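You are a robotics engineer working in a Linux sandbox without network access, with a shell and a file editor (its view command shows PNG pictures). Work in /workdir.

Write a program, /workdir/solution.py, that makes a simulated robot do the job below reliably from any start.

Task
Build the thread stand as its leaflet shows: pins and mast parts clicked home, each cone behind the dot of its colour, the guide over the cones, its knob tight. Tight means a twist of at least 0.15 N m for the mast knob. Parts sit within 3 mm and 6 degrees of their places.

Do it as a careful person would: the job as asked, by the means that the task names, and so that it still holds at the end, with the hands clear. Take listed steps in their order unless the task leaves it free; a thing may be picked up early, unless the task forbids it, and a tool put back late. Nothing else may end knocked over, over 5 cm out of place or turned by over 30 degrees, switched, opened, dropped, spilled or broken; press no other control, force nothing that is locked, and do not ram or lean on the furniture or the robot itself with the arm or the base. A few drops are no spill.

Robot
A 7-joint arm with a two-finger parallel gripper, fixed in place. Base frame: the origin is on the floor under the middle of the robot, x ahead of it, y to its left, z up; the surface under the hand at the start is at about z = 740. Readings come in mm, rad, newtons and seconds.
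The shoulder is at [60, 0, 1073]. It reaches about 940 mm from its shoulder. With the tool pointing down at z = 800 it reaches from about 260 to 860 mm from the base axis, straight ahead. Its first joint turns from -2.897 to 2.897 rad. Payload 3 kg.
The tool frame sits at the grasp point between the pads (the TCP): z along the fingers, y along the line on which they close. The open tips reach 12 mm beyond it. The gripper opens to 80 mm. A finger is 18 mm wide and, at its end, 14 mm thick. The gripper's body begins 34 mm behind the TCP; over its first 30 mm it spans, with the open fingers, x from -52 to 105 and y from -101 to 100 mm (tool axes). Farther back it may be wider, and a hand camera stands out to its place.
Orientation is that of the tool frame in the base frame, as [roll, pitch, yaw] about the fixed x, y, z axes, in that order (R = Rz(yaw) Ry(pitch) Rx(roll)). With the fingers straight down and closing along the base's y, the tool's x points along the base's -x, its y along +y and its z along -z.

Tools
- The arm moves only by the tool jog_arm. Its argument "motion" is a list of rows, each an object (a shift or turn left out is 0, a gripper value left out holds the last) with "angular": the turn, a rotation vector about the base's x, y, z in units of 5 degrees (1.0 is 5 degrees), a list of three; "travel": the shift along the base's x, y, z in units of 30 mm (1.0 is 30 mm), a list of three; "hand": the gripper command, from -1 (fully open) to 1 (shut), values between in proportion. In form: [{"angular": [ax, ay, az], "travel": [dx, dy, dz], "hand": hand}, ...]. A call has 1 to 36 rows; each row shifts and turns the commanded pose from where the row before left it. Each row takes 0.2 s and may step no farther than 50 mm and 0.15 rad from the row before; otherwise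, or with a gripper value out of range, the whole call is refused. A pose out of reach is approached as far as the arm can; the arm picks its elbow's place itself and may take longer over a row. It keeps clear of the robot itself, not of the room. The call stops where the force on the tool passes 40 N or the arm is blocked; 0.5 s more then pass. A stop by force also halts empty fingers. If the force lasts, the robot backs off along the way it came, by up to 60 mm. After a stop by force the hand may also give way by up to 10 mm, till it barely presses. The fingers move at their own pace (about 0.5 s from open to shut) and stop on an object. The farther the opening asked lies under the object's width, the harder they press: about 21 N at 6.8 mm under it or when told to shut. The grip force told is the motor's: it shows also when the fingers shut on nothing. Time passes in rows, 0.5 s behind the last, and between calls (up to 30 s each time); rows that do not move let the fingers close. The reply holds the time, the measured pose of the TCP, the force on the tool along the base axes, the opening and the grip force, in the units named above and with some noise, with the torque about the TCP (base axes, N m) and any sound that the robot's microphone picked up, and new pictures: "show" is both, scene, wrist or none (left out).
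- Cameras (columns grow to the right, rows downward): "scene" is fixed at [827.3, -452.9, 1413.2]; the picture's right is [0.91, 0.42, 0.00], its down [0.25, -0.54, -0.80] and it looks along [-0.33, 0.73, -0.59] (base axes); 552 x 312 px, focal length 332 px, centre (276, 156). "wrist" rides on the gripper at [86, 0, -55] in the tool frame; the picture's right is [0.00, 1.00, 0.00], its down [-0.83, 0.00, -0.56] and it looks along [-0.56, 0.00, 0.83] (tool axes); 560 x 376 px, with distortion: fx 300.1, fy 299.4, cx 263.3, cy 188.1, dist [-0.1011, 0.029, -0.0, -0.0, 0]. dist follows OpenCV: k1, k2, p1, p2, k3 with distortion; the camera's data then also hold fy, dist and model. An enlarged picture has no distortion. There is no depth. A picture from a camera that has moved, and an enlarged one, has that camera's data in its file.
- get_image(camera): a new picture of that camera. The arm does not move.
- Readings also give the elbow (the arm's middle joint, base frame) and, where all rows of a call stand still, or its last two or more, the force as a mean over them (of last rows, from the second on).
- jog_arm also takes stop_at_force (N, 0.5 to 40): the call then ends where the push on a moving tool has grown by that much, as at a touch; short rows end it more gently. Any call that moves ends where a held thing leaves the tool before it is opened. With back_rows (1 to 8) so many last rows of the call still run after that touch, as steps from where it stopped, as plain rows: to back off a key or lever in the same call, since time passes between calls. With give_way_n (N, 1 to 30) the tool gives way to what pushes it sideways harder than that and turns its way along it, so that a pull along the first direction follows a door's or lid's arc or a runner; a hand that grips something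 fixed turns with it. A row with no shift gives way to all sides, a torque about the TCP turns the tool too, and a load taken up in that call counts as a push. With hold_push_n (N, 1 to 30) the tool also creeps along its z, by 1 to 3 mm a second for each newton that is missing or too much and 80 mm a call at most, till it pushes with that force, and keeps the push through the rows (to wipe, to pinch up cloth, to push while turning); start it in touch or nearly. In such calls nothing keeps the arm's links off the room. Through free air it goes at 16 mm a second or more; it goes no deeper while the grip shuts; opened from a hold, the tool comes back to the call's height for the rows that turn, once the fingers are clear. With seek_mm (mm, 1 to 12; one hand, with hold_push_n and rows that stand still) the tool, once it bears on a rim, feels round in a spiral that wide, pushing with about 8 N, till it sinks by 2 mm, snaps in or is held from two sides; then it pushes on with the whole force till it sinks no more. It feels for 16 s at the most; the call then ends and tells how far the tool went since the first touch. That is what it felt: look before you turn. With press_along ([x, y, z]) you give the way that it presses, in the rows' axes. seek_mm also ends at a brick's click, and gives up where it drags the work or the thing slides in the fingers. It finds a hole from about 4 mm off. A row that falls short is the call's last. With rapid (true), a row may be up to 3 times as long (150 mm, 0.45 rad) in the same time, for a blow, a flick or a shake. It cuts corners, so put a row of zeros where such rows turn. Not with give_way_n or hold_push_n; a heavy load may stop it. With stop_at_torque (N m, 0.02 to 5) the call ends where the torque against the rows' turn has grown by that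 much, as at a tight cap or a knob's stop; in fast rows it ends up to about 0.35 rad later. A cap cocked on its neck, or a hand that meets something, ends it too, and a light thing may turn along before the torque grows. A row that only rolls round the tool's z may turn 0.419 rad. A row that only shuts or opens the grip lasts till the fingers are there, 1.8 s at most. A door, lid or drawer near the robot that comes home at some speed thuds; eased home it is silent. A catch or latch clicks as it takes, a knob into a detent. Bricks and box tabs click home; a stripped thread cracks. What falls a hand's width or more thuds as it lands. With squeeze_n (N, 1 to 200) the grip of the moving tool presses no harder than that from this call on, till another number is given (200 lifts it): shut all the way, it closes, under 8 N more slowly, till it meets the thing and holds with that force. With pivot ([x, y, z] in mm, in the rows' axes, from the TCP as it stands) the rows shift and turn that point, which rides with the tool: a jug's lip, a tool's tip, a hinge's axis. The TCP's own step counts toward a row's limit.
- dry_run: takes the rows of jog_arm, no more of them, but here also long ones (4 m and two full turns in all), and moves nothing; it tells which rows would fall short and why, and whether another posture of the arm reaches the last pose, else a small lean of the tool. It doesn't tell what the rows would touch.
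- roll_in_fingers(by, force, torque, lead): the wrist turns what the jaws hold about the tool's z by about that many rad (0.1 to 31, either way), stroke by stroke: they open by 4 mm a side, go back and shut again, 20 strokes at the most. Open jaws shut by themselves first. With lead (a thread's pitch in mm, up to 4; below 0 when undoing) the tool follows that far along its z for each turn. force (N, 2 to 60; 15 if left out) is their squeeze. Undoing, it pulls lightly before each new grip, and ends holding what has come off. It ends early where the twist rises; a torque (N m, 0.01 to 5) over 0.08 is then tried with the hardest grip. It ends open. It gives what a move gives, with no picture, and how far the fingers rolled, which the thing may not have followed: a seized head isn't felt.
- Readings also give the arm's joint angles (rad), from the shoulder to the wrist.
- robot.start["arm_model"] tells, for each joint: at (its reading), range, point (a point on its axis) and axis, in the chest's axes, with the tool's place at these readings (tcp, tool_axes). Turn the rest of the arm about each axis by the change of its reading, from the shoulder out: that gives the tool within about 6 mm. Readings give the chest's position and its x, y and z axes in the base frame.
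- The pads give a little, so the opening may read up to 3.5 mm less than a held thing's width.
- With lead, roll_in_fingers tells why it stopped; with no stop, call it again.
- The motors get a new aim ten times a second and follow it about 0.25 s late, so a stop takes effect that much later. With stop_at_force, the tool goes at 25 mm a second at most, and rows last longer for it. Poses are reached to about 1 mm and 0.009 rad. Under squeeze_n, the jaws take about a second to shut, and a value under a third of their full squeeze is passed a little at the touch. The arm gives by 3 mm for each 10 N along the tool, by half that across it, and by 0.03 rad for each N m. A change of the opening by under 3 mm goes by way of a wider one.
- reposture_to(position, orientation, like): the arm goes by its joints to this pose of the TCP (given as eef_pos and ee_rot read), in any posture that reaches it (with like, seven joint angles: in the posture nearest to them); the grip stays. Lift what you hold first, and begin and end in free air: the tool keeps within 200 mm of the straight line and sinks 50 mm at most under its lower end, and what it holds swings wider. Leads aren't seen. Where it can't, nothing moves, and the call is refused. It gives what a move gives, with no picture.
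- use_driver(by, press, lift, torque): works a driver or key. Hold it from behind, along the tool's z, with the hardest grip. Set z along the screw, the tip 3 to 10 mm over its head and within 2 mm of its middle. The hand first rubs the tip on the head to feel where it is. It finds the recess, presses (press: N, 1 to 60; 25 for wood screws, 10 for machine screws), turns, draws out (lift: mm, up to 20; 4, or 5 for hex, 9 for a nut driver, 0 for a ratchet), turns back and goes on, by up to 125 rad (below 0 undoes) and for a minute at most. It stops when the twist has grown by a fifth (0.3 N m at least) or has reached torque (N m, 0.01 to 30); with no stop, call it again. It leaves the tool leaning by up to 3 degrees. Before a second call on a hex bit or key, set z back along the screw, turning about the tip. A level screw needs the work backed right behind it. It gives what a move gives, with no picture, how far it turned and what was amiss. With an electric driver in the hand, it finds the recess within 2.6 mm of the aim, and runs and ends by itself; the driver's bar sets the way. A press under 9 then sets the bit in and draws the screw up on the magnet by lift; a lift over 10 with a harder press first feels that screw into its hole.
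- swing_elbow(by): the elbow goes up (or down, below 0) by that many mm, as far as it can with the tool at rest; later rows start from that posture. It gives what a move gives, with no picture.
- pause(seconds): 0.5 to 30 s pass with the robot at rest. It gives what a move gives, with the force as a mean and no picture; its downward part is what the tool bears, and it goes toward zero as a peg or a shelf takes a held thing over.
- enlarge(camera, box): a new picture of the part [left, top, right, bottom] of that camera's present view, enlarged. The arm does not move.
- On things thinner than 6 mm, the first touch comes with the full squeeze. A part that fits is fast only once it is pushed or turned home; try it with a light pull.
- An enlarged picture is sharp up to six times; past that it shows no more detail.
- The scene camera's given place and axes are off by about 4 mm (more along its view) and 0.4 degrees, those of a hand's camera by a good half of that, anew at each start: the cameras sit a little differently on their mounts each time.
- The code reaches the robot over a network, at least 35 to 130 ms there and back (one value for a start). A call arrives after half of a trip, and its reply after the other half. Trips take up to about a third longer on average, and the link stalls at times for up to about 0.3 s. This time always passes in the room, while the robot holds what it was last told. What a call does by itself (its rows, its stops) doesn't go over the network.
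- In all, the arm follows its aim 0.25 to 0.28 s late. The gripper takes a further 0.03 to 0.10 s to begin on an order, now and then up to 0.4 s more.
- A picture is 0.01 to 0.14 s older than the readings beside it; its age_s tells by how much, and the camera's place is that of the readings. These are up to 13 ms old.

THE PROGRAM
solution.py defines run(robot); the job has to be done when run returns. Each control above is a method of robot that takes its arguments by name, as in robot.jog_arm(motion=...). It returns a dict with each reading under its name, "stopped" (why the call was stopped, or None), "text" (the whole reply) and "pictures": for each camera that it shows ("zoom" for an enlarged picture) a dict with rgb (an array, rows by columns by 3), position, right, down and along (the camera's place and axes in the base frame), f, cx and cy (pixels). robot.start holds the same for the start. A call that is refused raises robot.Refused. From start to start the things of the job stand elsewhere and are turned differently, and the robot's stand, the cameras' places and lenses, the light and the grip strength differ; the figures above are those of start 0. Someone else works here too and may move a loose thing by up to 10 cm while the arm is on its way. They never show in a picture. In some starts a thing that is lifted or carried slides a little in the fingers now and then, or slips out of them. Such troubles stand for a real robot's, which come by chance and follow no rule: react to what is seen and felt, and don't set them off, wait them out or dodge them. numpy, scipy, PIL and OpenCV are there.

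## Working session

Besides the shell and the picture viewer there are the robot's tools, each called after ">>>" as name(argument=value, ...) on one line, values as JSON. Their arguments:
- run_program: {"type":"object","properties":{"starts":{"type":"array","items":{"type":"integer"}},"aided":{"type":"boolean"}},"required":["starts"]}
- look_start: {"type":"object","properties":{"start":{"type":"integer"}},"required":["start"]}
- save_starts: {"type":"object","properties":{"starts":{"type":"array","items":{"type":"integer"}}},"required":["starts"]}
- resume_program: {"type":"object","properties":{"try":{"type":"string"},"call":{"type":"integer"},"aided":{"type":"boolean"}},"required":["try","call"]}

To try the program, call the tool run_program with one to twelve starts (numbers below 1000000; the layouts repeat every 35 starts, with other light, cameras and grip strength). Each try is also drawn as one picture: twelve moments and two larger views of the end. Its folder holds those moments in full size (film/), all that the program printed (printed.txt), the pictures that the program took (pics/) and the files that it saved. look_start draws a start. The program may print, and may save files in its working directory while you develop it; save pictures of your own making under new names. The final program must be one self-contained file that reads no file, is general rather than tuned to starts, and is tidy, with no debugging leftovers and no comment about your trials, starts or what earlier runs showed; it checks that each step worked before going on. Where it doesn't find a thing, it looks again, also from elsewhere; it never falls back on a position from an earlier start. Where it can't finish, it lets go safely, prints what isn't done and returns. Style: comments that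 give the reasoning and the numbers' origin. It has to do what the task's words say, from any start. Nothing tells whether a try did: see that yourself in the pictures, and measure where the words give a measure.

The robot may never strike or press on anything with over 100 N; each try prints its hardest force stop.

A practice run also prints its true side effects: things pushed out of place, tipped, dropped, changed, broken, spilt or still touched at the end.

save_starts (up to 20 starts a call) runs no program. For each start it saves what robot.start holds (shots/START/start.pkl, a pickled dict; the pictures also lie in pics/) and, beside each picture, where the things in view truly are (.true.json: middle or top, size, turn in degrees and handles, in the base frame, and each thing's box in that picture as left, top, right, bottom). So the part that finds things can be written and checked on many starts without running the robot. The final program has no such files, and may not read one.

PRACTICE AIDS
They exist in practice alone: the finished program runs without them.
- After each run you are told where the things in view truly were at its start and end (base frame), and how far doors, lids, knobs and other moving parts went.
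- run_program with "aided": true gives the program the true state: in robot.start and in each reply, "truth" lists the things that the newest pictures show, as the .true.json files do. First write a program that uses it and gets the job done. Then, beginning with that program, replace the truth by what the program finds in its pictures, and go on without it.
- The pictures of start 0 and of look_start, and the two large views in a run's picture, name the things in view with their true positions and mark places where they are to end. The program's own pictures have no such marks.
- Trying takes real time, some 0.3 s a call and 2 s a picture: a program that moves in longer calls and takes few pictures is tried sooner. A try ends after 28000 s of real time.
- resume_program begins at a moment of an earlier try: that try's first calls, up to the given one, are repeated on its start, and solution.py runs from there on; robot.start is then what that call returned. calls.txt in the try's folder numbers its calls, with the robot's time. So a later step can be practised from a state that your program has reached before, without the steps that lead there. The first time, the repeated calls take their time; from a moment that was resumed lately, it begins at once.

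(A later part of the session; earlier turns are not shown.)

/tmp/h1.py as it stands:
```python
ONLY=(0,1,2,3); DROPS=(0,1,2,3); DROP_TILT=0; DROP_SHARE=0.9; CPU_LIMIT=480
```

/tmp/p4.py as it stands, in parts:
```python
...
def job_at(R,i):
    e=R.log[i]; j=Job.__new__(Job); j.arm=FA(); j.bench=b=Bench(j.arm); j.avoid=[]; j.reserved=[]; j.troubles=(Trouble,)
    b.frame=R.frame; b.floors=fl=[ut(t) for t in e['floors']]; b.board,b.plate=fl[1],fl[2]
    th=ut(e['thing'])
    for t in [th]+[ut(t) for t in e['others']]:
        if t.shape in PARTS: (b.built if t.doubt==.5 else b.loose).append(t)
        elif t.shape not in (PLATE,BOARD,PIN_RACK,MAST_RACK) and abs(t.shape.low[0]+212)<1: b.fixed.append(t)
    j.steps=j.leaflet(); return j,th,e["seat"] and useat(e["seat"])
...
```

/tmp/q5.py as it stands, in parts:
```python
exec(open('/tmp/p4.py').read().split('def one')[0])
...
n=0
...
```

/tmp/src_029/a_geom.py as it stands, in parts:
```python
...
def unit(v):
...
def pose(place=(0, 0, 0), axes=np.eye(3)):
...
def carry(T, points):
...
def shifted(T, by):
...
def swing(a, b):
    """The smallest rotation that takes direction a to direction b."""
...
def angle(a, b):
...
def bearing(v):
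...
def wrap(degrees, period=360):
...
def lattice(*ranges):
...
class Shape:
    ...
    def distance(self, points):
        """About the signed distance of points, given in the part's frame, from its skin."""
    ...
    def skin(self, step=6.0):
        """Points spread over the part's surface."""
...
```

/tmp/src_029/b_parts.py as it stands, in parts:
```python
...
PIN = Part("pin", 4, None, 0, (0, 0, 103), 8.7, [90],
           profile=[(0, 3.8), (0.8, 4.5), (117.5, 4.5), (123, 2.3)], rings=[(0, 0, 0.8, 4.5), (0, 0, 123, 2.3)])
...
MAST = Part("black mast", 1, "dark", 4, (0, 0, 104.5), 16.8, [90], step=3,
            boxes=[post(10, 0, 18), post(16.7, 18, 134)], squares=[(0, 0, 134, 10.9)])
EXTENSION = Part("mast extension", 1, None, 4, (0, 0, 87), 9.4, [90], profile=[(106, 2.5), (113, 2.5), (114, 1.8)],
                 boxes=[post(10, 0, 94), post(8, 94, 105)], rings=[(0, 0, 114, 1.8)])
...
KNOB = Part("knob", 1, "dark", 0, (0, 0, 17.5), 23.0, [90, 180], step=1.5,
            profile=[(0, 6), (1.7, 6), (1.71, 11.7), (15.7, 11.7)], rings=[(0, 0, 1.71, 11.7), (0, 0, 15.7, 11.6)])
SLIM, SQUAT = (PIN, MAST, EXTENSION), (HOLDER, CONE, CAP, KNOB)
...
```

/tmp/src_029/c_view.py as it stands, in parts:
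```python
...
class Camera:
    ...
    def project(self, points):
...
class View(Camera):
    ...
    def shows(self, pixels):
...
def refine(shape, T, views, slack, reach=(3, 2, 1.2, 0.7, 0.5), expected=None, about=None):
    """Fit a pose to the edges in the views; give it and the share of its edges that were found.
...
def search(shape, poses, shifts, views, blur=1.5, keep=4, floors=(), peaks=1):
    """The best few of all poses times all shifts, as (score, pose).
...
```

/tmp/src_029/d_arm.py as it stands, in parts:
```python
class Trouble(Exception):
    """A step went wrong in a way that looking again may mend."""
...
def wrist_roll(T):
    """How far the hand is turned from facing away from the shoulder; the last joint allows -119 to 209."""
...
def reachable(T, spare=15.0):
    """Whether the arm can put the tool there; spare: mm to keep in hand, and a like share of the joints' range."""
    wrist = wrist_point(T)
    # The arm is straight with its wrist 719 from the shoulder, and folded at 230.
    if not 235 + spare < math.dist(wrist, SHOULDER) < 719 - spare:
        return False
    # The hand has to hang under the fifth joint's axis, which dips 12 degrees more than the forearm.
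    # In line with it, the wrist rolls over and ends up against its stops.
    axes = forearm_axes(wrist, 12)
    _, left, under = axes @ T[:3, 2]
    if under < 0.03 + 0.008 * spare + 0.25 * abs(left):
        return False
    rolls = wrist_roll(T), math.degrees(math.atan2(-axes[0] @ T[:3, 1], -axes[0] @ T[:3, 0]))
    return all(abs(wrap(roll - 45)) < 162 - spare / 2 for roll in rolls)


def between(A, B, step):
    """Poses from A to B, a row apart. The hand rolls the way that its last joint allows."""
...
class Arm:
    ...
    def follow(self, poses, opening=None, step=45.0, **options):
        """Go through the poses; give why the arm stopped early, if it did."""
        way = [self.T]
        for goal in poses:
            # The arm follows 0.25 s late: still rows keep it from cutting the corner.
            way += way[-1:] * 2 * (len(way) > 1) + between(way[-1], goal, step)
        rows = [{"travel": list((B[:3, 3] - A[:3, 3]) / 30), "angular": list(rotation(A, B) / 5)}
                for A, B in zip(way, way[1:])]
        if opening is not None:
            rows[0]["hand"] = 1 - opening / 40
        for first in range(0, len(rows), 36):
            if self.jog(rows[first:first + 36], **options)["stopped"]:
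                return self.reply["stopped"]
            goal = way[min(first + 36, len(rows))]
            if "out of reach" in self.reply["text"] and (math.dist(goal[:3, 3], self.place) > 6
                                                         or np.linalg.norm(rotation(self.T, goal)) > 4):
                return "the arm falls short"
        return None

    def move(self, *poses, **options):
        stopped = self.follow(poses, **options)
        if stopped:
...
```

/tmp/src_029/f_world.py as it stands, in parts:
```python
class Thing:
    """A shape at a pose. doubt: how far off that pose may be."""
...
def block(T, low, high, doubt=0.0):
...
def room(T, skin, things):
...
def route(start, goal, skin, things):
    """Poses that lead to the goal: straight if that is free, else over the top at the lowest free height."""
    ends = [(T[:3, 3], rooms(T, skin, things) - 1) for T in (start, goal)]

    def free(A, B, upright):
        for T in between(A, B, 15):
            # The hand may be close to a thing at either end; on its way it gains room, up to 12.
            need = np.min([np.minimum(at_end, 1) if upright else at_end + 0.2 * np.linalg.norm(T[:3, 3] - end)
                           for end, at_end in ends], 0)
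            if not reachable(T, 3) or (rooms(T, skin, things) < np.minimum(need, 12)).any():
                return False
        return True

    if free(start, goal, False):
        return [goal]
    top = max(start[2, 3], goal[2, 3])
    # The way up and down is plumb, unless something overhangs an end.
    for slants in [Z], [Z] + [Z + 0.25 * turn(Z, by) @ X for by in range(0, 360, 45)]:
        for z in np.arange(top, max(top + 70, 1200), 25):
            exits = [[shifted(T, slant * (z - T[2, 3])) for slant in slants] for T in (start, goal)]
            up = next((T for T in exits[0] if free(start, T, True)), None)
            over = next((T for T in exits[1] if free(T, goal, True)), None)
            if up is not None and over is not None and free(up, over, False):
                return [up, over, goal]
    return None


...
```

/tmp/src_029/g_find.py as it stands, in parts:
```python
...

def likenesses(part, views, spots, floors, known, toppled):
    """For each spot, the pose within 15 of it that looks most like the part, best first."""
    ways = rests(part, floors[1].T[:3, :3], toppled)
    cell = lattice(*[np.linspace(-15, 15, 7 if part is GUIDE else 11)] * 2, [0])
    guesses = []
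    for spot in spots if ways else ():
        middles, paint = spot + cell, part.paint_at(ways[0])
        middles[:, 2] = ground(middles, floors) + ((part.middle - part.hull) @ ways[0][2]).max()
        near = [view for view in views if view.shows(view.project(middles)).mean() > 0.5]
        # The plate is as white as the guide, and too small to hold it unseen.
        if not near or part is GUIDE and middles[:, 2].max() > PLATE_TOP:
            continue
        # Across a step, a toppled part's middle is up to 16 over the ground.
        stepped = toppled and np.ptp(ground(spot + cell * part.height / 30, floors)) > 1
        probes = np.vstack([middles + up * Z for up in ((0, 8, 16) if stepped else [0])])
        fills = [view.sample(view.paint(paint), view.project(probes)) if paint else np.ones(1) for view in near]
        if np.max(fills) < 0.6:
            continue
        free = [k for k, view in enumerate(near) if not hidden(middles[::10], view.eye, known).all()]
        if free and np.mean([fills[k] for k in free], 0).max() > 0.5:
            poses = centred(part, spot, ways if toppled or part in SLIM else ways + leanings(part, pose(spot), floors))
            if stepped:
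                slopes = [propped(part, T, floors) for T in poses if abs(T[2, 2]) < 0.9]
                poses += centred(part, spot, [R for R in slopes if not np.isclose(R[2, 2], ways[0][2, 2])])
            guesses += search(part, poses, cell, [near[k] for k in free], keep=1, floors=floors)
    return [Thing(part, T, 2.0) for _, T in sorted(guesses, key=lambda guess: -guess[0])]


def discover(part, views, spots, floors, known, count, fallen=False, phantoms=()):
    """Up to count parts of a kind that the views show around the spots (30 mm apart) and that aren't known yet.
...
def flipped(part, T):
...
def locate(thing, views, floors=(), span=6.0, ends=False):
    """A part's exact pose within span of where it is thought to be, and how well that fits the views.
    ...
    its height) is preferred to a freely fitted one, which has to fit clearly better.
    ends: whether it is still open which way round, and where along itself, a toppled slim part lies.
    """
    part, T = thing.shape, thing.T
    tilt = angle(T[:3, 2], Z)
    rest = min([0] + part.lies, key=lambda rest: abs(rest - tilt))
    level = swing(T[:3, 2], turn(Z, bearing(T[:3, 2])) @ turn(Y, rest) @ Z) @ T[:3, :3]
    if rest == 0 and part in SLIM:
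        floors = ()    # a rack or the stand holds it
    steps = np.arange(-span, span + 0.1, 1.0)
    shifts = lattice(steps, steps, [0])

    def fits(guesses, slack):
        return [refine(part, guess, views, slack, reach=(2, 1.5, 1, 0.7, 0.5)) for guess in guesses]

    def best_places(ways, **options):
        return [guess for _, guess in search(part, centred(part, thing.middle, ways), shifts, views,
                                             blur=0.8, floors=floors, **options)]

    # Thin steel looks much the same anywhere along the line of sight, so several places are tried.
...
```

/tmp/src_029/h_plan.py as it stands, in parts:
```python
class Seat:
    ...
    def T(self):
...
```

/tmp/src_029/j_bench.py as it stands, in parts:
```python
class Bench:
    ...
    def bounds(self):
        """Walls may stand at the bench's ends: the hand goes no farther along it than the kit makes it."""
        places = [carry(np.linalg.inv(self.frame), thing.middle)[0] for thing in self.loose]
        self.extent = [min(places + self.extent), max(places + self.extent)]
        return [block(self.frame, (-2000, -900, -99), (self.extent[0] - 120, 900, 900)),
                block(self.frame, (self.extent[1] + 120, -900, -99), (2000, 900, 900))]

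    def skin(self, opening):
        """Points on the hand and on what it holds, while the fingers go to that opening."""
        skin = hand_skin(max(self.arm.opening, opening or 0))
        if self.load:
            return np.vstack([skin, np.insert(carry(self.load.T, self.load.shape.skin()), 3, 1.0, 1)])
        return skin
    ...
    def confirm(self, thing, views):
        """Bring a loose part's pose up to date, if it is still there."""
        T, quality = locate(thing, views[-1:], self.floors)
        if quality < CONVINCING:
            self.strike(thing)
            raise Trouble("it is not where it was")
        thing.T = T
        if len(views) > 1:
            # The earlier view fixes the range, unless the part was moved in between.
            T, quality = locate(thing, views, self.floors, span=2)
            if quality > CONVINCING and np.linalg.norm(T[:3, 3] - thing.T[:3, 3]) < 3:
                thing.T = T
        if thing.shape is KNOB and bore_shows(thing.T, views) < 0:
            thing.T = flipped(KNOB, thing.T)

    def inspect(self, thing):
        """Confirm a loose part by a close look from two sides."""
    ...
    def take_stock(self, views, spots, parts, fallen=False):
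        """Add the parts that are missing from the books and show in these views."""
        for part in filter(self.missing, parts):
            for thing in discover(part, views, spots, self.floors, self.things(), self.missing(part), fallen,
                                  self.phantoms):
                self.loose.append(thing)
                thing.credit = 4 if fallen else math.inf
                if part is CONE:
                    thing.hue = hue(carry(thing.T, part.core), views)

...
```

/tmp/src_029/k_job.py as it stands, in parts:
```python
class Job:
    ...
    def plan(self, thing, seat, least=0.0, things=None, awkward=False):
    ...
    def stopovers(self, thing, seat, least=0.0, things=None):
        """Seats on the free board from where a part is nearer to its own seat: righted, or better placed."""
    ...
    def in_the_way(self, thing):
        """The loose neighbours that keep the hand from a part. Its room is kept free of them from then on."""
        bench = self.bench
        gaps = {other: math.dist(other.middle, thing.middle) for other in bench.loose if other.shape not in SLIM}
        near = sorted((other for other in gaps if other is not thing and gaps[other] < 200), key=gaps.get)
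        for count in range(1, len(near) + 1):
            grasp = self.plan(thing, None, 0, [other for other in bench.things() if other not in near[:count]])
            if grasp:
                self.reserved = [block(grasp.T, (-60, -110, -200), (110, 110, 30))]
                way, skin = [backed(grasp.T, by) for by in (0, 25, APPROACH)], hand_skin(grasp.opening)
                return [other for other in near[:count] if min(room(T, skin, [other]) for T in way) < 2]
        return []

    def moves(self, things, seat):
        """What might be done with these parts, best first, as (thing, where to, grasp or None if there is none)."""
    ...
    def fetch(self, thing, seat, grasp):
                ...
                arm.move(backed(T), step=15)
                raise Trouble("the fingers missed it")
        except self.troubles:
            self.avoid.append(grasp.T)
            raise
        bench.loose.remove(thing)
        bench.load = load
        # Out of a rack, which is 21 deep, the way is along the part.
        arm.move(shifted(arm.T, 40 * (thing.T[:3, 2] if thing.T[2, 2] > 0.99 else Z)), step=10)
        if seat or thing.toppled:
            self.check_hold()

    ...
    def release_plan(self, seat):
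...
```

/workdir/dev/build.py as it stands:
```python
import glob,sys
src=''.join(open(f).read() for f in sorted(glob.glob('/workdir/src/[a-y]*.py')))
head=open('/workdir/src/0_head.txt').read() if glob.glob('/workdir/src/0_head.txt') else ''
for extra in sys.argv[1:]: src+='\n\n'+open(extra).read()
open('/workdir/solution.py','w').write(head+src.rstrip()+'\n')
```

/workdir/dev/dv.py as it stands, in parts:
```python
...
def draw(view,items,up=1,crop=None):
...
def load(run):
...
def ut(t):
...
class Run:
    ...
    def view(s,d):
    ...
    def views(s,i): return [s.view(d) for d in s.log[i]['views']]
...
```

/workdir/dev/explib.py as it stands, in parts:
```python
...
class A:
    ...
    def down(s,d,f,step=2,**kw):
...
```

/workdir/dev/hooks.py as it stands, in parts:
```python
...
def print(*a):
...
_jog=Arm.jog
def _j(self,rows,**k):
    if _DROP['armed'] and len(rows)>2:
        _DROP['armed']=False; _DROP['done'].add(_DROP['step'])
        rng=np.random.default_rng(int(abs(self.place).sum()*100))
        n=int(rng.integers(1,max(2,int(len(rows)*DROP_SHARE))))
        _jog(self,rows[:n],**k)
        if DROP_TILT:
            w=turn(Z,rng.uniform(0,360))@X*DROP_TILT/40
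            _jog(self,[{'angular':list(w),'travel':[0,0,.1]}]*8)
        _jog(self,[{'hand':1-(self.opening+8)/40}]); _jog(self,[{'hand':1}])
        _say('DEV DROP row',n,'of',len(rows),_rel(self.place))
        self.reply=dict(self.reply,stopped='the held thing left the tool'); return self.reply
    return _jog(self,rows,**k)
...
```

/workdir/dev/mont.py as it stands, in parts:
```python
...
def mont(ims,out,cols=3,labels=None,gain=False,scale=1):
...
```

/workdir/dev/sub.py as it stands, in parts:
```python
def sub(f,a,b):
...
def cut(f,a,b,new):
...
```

```bash
cd /workdir; cat > /tmp/q6.py <<'E'
exec(open('/tmp/p4.py').read().split('def one')[0])
for name in ('030_start27','024_start16'):
    R=Run(name)
    idx=[i for i,e in enumerate(R.log) if e['k']=='plan' and e['thing'][0]=='PIN' and e['thing'][1][2,2]<.5 and e['seat'] is None]
    i=idx[-1]
    j,th,seat=job_at(R,i); b=j.bench
    rel=lambda p:carry(np.linalg.inv(R.frame),p).round()
    print(name,i,rel(th.middle),[(t.shape.name,rel(t.middle)) for t in b.loose+b.built if math.dist(t.middle,th.middle)<220])
    for rem in ([],[MAST],[EXTENSION],[MAST,EXTENSION]):
        things=[t for t in b.things() if t.shape not in rem]
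        for awk in (False,True):
            g=j.plan(th,None,0,things,awk)
            print([r.name for r in rem],awk,g and (g.way,round(angle(g.T[:3,2],-Z)),round(wrist_roll(g.T))))
E
OMP_NUM_THREADS=1 python3 /tmp/q6.py; cat src/b_parts.py; grep -E "^==|^pin|^Not|^The" runs/024_start16/trace.txt | tail -22 | cut -c1-100
```

```text
030_start27 192 [277.  15.   3.] [('pin', array([277.,  15.,   3.])), ('black mast', array([241.,   6.,  48.])), ('mast extension', array([311.,   6.,  35.]))]
[] False None
[] True None
['black mast'] False ((0, 95, -75), 5, -90)
['black mast'] True ((0, 90, -75), 0, -90)
['mast extension'] False ((0, 40, 0), 51, -76)
['mast extension'] True ((0, 40, 0), 51, -76)
['black mast', 'mast extension'] False ((0, 55, 0), 35, -83)
['black mast', 'mast extension'] True ((0, 60, 0), 30, -83)
024_start16 375 [216.  83.  -6.] [('pin', array([216.,  83.,  -6.])), ('cone holder', array([272., 230., -22.])), ('black mast', array([242.,  14.,  40.])), ('mast extension', array([312.,  14.,  27.])), ('pin', array([35.,  4., 37.]))]
[] False ((0, 60, 0), 31, 122)
[] True ((0, 60, 0), 31, 122)
['black mast'] False ((0, 60, 0), 31, 122)
['black mast'] True ((0, 60, 0), 31, 122)
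['mast extension'] False ((0, 60, 0), 31, 122)
['mast extension'] True ((0, 60, 0), 31, 122)
['black mast', 'mast extension'] False ((0, 60, 0), 31, 122)
['black mast', 'mast extension'] True ((0, 60, 0), 31, 122)
# The kit, as measured with the hand camera. Heights count from the bench, which the task puts at 740.
BENCH = 740.0
BOARD_TOP = BENCH + 9
PLATE_TOP = BOARD_TOP + 23.2
PIN_PLACES = (-99, -33, 33, 99)  # along the plate; its frame lies in its top, in the middle of the pin row
DOT_ROW, MAST_ROW = -38, 54      # in front of and behind the pin row

BOARD = Shape(boxes=[((-400, -150, -9), (400, 150, 0))], step=10)
LEAFLET = Shape(boxes=[((-212, 0, 0), (212, 3, 299))], step=8)
LEAFLET_LEAN = 30
# Dots and holes place the plate better than its rim, which blurs into its side.
PLATE = Shape(boxes=[((-140, -50, -23.2), (140, 74, 0))], edged=False, squares=[(0, MAST_ROW, 0, 10.9)], step=1.5,
              rings=[(x, y, z, r) for x in PIN_PLACES for y, z, r in ((0, 0, 4.85), (DOT_ROW, 0.6, 7.25))])


class Rack(Shape):
    """A wooden block with slots along it that parts stand in."""

    paint = "wood"

    def __init__(self, length, slots):
        super().__init__(boxes=[((-length / 2, -16, 0), (length / 2, 16, 20.5))], step=3)
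        self.slots = slots
        self.core = lattice(np.linspace(4 - length / 2, length / 2 - 4, 12), (-11, 11), [20])


PIN_RACK, MAST_RACK = Rack(190, (-75, -25, 25, 75)), Rack(150, (-35, 35))


class Part(Shape):
    """A kind of part.

    paint: its colour class, None for steel; sides: in how many turns it fits, 0 for any; grip: where the
    fingers take it, as deep as the palm and the ground allow; width: their opening there; lies: its tilts
    when toppled.
    """

    def __init__(self, name, count, paint, sides, grip, width, lies, **geometry):
        super().__init__(**geometry)
        self.name, self.count, self.paint, self.sides = name, count, paint, sides
        self.grip, self.width, self.lies = np.array(grip, float), width, lies
        inside = lattice(*[np.linspace(a, b, int((b - a) / 2) + 2) for a, b in zip(self.low, self.high)])
        inside = inside[self.distance(inside) < -3]
        self.core = inside[np.linspace(0, len(inside) - 1, 40).astype(int)]
        self.hull = np.vstack([self.creases[::len(self.creases) // 50 + 1, :3], (0, 0, 0)])
        if len(self.profile) and np.diff(self.profile[:, 0]).max() > 50:
            self.hull = np.vstack([self.hull, self.skin(20)])   # its flank may lie on a rack or an edge


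PIN = Part("pin", 4, None, 0, (0, 0, 103), 8.7, [90],
           profile=[(0, 3.8), (0.8, 4.5), (117.5, 4.5), (123, 2.3)], rings=[(0, 0, 0.8, 4.5), (0, 0, 123, 2.3)])
HOLDER = Part("cone holder", 4, "dark", 0, (0, 0, 22), 29.8, [112, 180],
              profile=[(0, 24.9), (3.7, 24.9), (3.71, 16.4), (34, 12.7)],
              rings=[(0, 0, 0, 24.9), (0, 0, 3.7, 24.9), (0, 0, 3.71, 16.4), (0, 0, 34, 12.7), (0, 0, 34, 4.9)])
CONE = Part("cone", 4, "thread", 0, (0, 0, 48), 37.3, [96, 180], step=2.5,
            profile=[(0, 23), (6, 22.4), (65, 16.2), (69, 11), (75, 11)],
            rings=[(0, 0, 0, 23), (0, 0, 6, 22.4), (0, 0, 69, 11), (0, 0, 75, 11), (0, 0, 75, 8.3)])
CAP = Part("cap", 4, "white", 0, (0, 0, 13.5), 30.0, [90],
           profile=[(0, 15.8), (12, 15.8)], rings=[(0, 0, z, r) for z in (0, 12) for r in (15.8, 5.2)])
# The pads take the mast below its socket, which is 20 deep and has thin walls.
MAST = Part("black mast", 1, "dark", 4, (0, 0, 104.5), 16.8, [90], step=3,
            boxes=[post(10, 0, 18), post(16.7, 18, 134)], squares=[(0, 0, 134, 10.9)])
EXTENSION = Part("mast extension", 1, None, 4, (0, 0, 87), 9.4, [90], profile=[(106, 2.5), (113, 2.5), (114, 1.8)],
                 boxes=[post(10, 0, 94), post(8, 94, 105)], rings=[(0, 0, 114, 1.8)])
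# The guide's frame lies under its square hole; the bar is MAST_ROW in front of it, over the pins.
GUIDE = Part("guide", 1, "white", 1, (0, -9, 13.5), 21.4, [], step=3,
             boxes=[((-112, -62, 0), (112, -46, 14)), ((-11, -46, 0), (11, 11, 14))],
             rings=[(x, -MAST_ROW, z, 2.5) for x in PIN_PLACES for z in (0, 14)],
             squares=[(0, 0, z, 8.6) for z in (0, 14)])
KNOB = Part("knob", 1, "dark", 0, (0, 0, 17.5), 23.0, [90, 180], step=1.5,
            profile=[(0, 6), (1.7, 6), (1.71, 11.7), (15.7, 11.7)], rings=[(0, 0, 1.71, 11.7), (0, 0, 15.7, 11.6)])
SLIM, SQUAT = (PIN, MAST, EXTENSION), (HOLDER, CONE, CAP, KNOB)
PARTS = GUIDE, CONE, MAST, HOLDER, CAP, KNOB, PIN, EXTENSION   # those easiest to tell come first


== 0 pin None cpu 64
== 1 pin None cpu 67
== 2 pin None cpu 70
== 3 pin None cpu 77
pin: stopped in row 7: the held thing left the tool; the commanded pose is now the measured one
pin: none is found that can be taken
pin: none is found that can be taken
pin: none is found that can be taken
pin: none is found that can be taken
pin: none is found that can be taken
pin: none is found that can be taken
pin: none is found that can be taken
pin: none is found that can be taken
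pin: none is found that can be taken
pin: none is found that can be taken
pin: none is found that can be taken
pin: none is found that can be taken
pin: it is not where it was
Not done: the pin could not be seated. Still to be fitted: pin, cone holder, cone holder, cone holde
```

```bash
cd /workdir; diff -r src /tmp/src_029 && echo same; grep -c "development logging" solution.py
```

```text
same
0
```

```bash
cd /workdir; cat > /tmp/e1.py <<'E'
exec(open('/workdir/dev/sub.py').read())
sub('g_find.py','''def likenesses(part, views, spots, floors, known, toppled):
''','''def cocked(part, mouth, views):
    """A slim part that has dropped back may stick aslant in a slot's mouth: its likeliest pose there, with a score."""
    tops = lattice(*[np.arange(-64, 65, 4.0)] * 2, [part.height])
    ways = [swing(Z, top) for top in unit(tops) if angle(top, Z) < 28]
    poses = [mouth @ pose(-6 * R[:, 2], R) for R in ways]
    return [(score, refine(part, T, views, (2, 2, 3, 3, 3, 10))[0])
            for score, T in search(part, poses, np.outer((-8, 0, 6), Z), views, keep=1)]


def likenesses(part, views, spots, floors, known, toppled):
''')
sub('g_find.py','''    return [Thing(part, T, 2.0) for _, T in sorted(guesses''','''    for rack in floors[3:] if part in SLIM and not toppled else ():
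        for mouth in (rack.T @ pose((slot, 0, rack.shape.height)) for slot in rack.shape.slots):
            if all(thing.distance(mouth[None, :3, 3])[0] > 0 for thing in known if thing is not rack):
                guesses += cocked(part, mouth, [view for view in views if view.shows(view.project(mouth[:3, 3]))])
    return [Thing(part, T, 2.0) for _, T in sorted(guesses''')
sub('g_find.py','''        floors = ()    # a rack or the stand holds it
''','''        floors = ()    # a rack or the stand holds it
        if tilt > 8:
            level = T[:3, :3]    # it is cocked in a slot
''')
sub('k_job.py','''40 * (thing.T[:3, 2] if thing.T[2, 2] > 0.99 else Z)''','''40 * (thing.T[:3, 2] if part in SLIM and not thing.toppled else Z)''')
sub('k_job.py','''        gaps = {other: math.dist(other.middle, thing.middle) for other in bench.loose if other.shape not in SLIM}
        near = sorted((other for other in gaps if other is not thing and gaps[other] < 200), key=gaps.get)
''','''        gaps = {other: math.dist(other.middle, thing.middle) for other in bench.loose if other is not thing}
        # Slim ones come last, since they stand less safely outside their racks.
        near = sorted((other for other in gaps if gaps[other] < 200), key=lambda other: (other.shape in SLIM, gaps[other]))
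''')
sub('f_world.py','''            if up is not None and over is not None and free(up, over, False):
                return [up, over, goal]
''','''            if up is None or over is None:
                continue
            # A hand that leans far can't always swing round as it is; then it travels with its fingers down.
            plumb = [pose(T[:3, 3] + 50 * Z, swing(T[:3, 2], -Z) @ T[:3, :3]) for T in (up, over)]
            for way in [up, over], [up, *plumb, over]:
                if all(free(A, B, False) for A, B in zip(way, way[1:])):
                    return way + [goal]
''')
sub('j_bench.py','''        places = [carry(np.linalg.inv(self.frame), thing.middle)[0] for thing in self.loose]
        self.extent = [min(places + self.extent), max(places + self.extent)]
        return [block(self.frame, (-2000, -900, -99), (self.extent[0] - 120, 900, 900)),
                block(self.frame, (self.extent[1] + 120, -900, -99), (2000, 900, 900))]
''','''        return [block(self.frame, (-2000, -900, -99), (self.extent[0] - 120, 900, 900)),
                block(self.frame, (self.extent[1] + 120, -900, -99), (2000, 900, 900))]

    def admit(self, thing):
        """Let the hand go as far along the bench as a part that has been seen for sure."""
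        place = carry(np.linalg.inv(self.frame), thing.middle)[0]
        self.extent = [min(place, self.extent[0]), max(place, self.extent[1])]
''')
sub('j_bench.py','''            thing.T = flipped(KNOB, thing.T)
''','''            thing.T = flipped(KNOB, thing.T)
        self.admit(thing)
''')
sub('j_bench.py','''                thing.credit = 4 if fallen else math.inf
''','''                if fallen:
                    thing.credit = 4
                if not fallen or part not in SLIM:    # any straight edge looks a little like a lying pin
                    self.admit(thing)
''')
E
cat dev/sub.py; python3 /tmp/e1.py; grep -n "def swing" -A8 src/a_geom.py; grep -n "def unit" -A4 src/a_geom.py;  grep -n "def pose" -A6 src/a_geom.py
cat > /tmp/q7.py <<'E'
exec(open('/workdir/dev/dv.py').read())
R=Run('030_start22')
e=R.log[51]; V=R.views(51); fl=[ut(t) for t in e['floors']]; kn=fl+[ut(t) for t in e['known']][len(fl):]
t=time.time()
r=discover(PIN,V,e['spots'],fl,kn,1,True)
print(time.time()-t,[(carry(np.linalg.inv(R.frame),x.T[:3,3]),angle(x.T[:3,2],Z),[locate(x,[v],fl)[1] for v in V],locate(x,V,fl)[1]) for x in r])
mont([draw(v,[(PIN,x.T) for x in r],1) for v in V],'/workdir/pics/a.png',3)
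E
export OMP_NUM_THREADS=1; python3 /tmp/q7.py; python3 /tmp/q5.py | grep goal
```

```text
def sub(f,a,b):
    f='/workdir/src/'+f if '/' not in f else f
    s=open(f).read(); assert s.count(a)==1,(f,a,s.count(a)); open(f,'w').write(s.replace(a,b))
def cut(f,a,b,new):
    f='/workdir/src/'+f if '/' not in f else f
    s=open(f).read(); i=s.index(a); j=s.index(b,i+1) if b else len(s); open(f,'w').write(s[:i]+new+s[j:])
39:def swing(a, b):
40-    """The smallest rotation that takes direction a to direction b."""
41-    normal = np.cross(a, b)
42-    size = np.linalg.norm(normal)
43-    if size < 1e-9:
44-        return np.eye(3) if a @ b > 0 else turn(np.cross(a, X + 0.3 * Y + 0.1 * Z), 180)
45-    return Rotation.from_rotvec(normal / size * np.arctan2(size, a @ b)).as_matrix()
46-
47-
17:def unit(v):
18-    return v / np.linalg.norm(v, axis=-1, keepdims=True)
19-
20-
21-def turn(axis, degrees):
25:def pose(place=(0, 0, 0), axes=np.eye(3)):
26-    T = np.eye(4)
27-    T[:3, :3], T[:3, 3] = axes, place
28-    return T
29-
30-
31-def carry(T, points):
39.767279624938965 [(array([353.95,  73.64,  -9.47]), np.float64(21.236307228993184), [np.float64(0.7660130280368375), np.float64(0.6786130377656264), np.float64(0.683200611563503)], np.float64(0.716993724975683))]
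 goal [424.5  318.14 882.73] roll -86.16267336209708 tilt 70.02606181695094 [True, True, True, True, False, False, False, False, False, False, False, False] 20 False
 goal [ 393.03 -187.29  799.93] roll -60.732437043227534 tilt 19.973566240603823 [True, True, True, True, True, True, True, True, True, True, True, True] 20 True
```

View /workdir/pics/a.png

```text
The path /workdir/pics/a.png does not exist. Please provide a valid path.
```

```bash
cd /workdir; cat > /tmp/q5.py <<'E'
exec(open('/tmp/p4.py').read().split('def one')[0])
R=Run('030_start30')
j,th,seat=job_at(R,133)
e=R.log[132]; j.arm.T=e['tool']; j.arm.opening=8; b=j.bench
b.loose=[t for t in b.loose if t is not th]
b.load=Thing(PIN,e['T'])
step=j.steps[3]
for stop in j.stopovers(Thing(PIN,j.arm.T@b.load.T),step.seat):
    end=j.release_plan(stop)
    if end is not None:
        g=shifted(end,35*Z); skin=b.skin(None); things=b.things()
        t=time.time();print(route(j.arm.T,g,skin,things) is not None,time.time()-t)
        for z in (883,908,933,958):
            up,over=[shifted(T,(z-T[2,3])*Z) for T in (j.arm.T,g)]
            plumb = [pose(T[:3, 3] + 50 * Z, swing(T[:3, 2], -Z) @ T[:3, :3]) for T in (up, over)]
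            way=[up,*plumb,over]
            for A,B in zip(way,way[1:]):
                print(z,''.join('.x'[not reachable(T,3)] for T in between(A,B,15)),[round(room(T,skin,things)) for T in between(A,B,15)][::2],[round(wrist_roll(T)) for T in between(A,B,15)][::4])
        break
E
export OMP_NUM_THREADS=1; python3 /tmp/q5.py
```

```text
False 0.7441041469573975
883 .... [20, 20] [-60]
883 .................................. [20, 20, 20, 20, 20, 20, 20, 20, 20, 20, 20, 20, 20, 20, 20, 20, 20] [-61, -65, -69, -74, -78, -82, -84, -86, -86]
883 ..xxxxx... [20, 20, 20, 20, 20] [-86, -86, -86]
908 .... [20, 20] [-60]
908 .................................. [20, 20, 20, 20, 20, 20, 20, 20, 20, 20, 20, 20, 20, 20, 20, 20, 20] [-61, -65, -69, -74, -78, -82, -84, -86, -86]
908 ..xxxxxx.. [20, 20, 20, 20, 20] [-86, -86, -86]
933 .... [20, 20] [-60]
933 .................................. [20, 20, 20, 20, 20, 20, 20, 20, 20, 20, 20, 20, 20, 20, 20, 20, 20] [-61, -65, -69, -74, -78, -82, -84, -86, -86]
933 ...xxxxxx. [20, 20, 20, 20, 20] [-86, -86, -86]
958 .... [20, 20] [-60]
958 .................................. [20, 20, 20, 20, 20, 20, 20, 20, 20, 20, 20, 20, 20, 20, 20, 20, 20] [-61, -65, -69, -74, -78, -82, -84, -86, -86]
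958 ...xxxxxx. [20, 20, 20, 20, 20] [-86, -86, -86]
```

```bash
cd /workdir; cat > /tmp/e2.py <<'E'
exec(open('/workdir/dev/sub.py').read())
cut('f_world.py','''            if up is None or over is None:''','''    return None


def hidden''','''            if up is not None and over is not None and free(up, over, False):
                return [up, over, goal]
''')
sub('d_arm.py','''    rolls = wrist_roll(T), math.degrees(math.atan2(-axes[0] @ T[:3, 1], -axes[0] @ T[:3, 0]))
    return all(abs(wrap(roll - 45)) < 162 - spare / 2 for roll in rolls)
''','''    # The last joint has to allow the roll with the fingers down, and all the way from there into the lean.
    roll = wrist_roll(T)
    leaning = roll + wrap(math.degrees(math.atan2(-axes[0] @ T[:3, 1], -axes[0] @ T[:3, 0])) - roll)
    return max(abs(roll - 45), abs(leaning - 45)) < 162 - spare / 2
''')
sub('k_job.py','''            if end is not None:
                break
        else:
            raise Trouble("there is no place''','''            if end is not None and route(arm.T, shifted(end, 35 * Z), bench.skin(None), bench.things()):
                break
        else:
            raise Trouble("there is no place''')
sub('k_job.py','''        near = sorted((other for other in gaps if gaps[other] < 200), key=lambda other: (other.shape in SLIM, gaps[other]))
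''','''        near = [other for other in gaps if gaps[other] < 200]
        near.sort(key=lambda other: (other.shape in SLIM, gaps[other]))
''')
E
python3 /tmp/e2.py; diff /tmp/src_029/f_world.py src/f_world.py; export OMP_NUM_THREADS=1; python3 /tmp/q5.py | head -1
cat > /tmp/q8.py <<'E'
exec(open('/tmp/p4.py').read().split('def one')[0])
def one(a):
    name,k=a
    R=Run(name)
    idx=[i for i,e in enumerate(R.log) if e['k']=='plan' and e['thing'][0]=='PIN' and e['thing'][1][2,2]<.5 and e['seat'] is None]
    i=idx[k]
    j,th,seat=job_at(R,i); b=j.bench; t=time.time(); n=0
    rel=lambda p:carry(np.linalg.inv(R.frame),p).round()
    b.loose=[t for t in b.loose if t is th or math.dist(t.middle,th.middle)>5]
    seat=j.steps[3].seat
    for thing,st,g in j.moves([th],seat):
        n+=1
        if g: break
    print(name,i,rel(th.middle),round(bearing(th.T[:3,2])-bearing(R.frame[:3,0])),n,'%.0fs'%(time.time()-t),*(('NONE',) if not g else (thing.shape.name,'seat' if st is seat else st and ('stop',rel(st.T[:3,3]),round(angle(st.T[:3,2],Z))),g.way,g.grounded,'tilt %.0f'%angle(g.T[:3,2],-Z))),flush=True)
from multiprocessing import Pool
with Pool(2) as p: p.map(one,[('030_start27',-1),('024_start16',3),('024_start16',6),('030_start30',-1)],1)
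E
python3 /tmp/q8.py
```

```text
True 0.0033545494079589844
024_start16 73 [295.  75.  -8.] 174 3 7s mast extension ('stop', array([183., -79., -31.]), 0) (0, 5, 0) False tilt 5
024_start16 80 [313.  82.  -6.] 174 1 3s pin None (0, 60, 0) True tilt 34
030_start27 192 [277.  15.   3.] -40 3 18s mast extension ('stop', array([-158.,  -87.,  -22.]), 0) (0, 5, 0) False tilt 5
030_start30 131 [ 316. -133.  -15.] 0 3 8s pin ('stop', array([-140.,  -87.,  -19.]), 0) (0, -65, -15) True tilt 25
```

```bash
cd /workdir; python3 - <<'E'
exec(open('/workdir/dev/sub.py').read())
sub('/workdir/dev/hooks.py',"_jog(self,[{'hand':1-(self.opening+8)/40}]); _jog(self,[{'hand':1}])","_jog(self,[{'hand':1-(self.opening+4)/40},{},{},{}]); _jog(self,[{'hand':1}])")
E
echo "ONLY=(0,1,2,3,16,17); DROPS=(1,3,16,17); DROP_TILT=2; DROP_SHARE=0.45; CPU_LIMIT=430" > /tmp/h1.py; python3 dev/build.py dev/hooks.py /tmp/h1.py; python3 -c "import ast;ast.parse(open('solution.py').read())"
```

```text
(no output)
```

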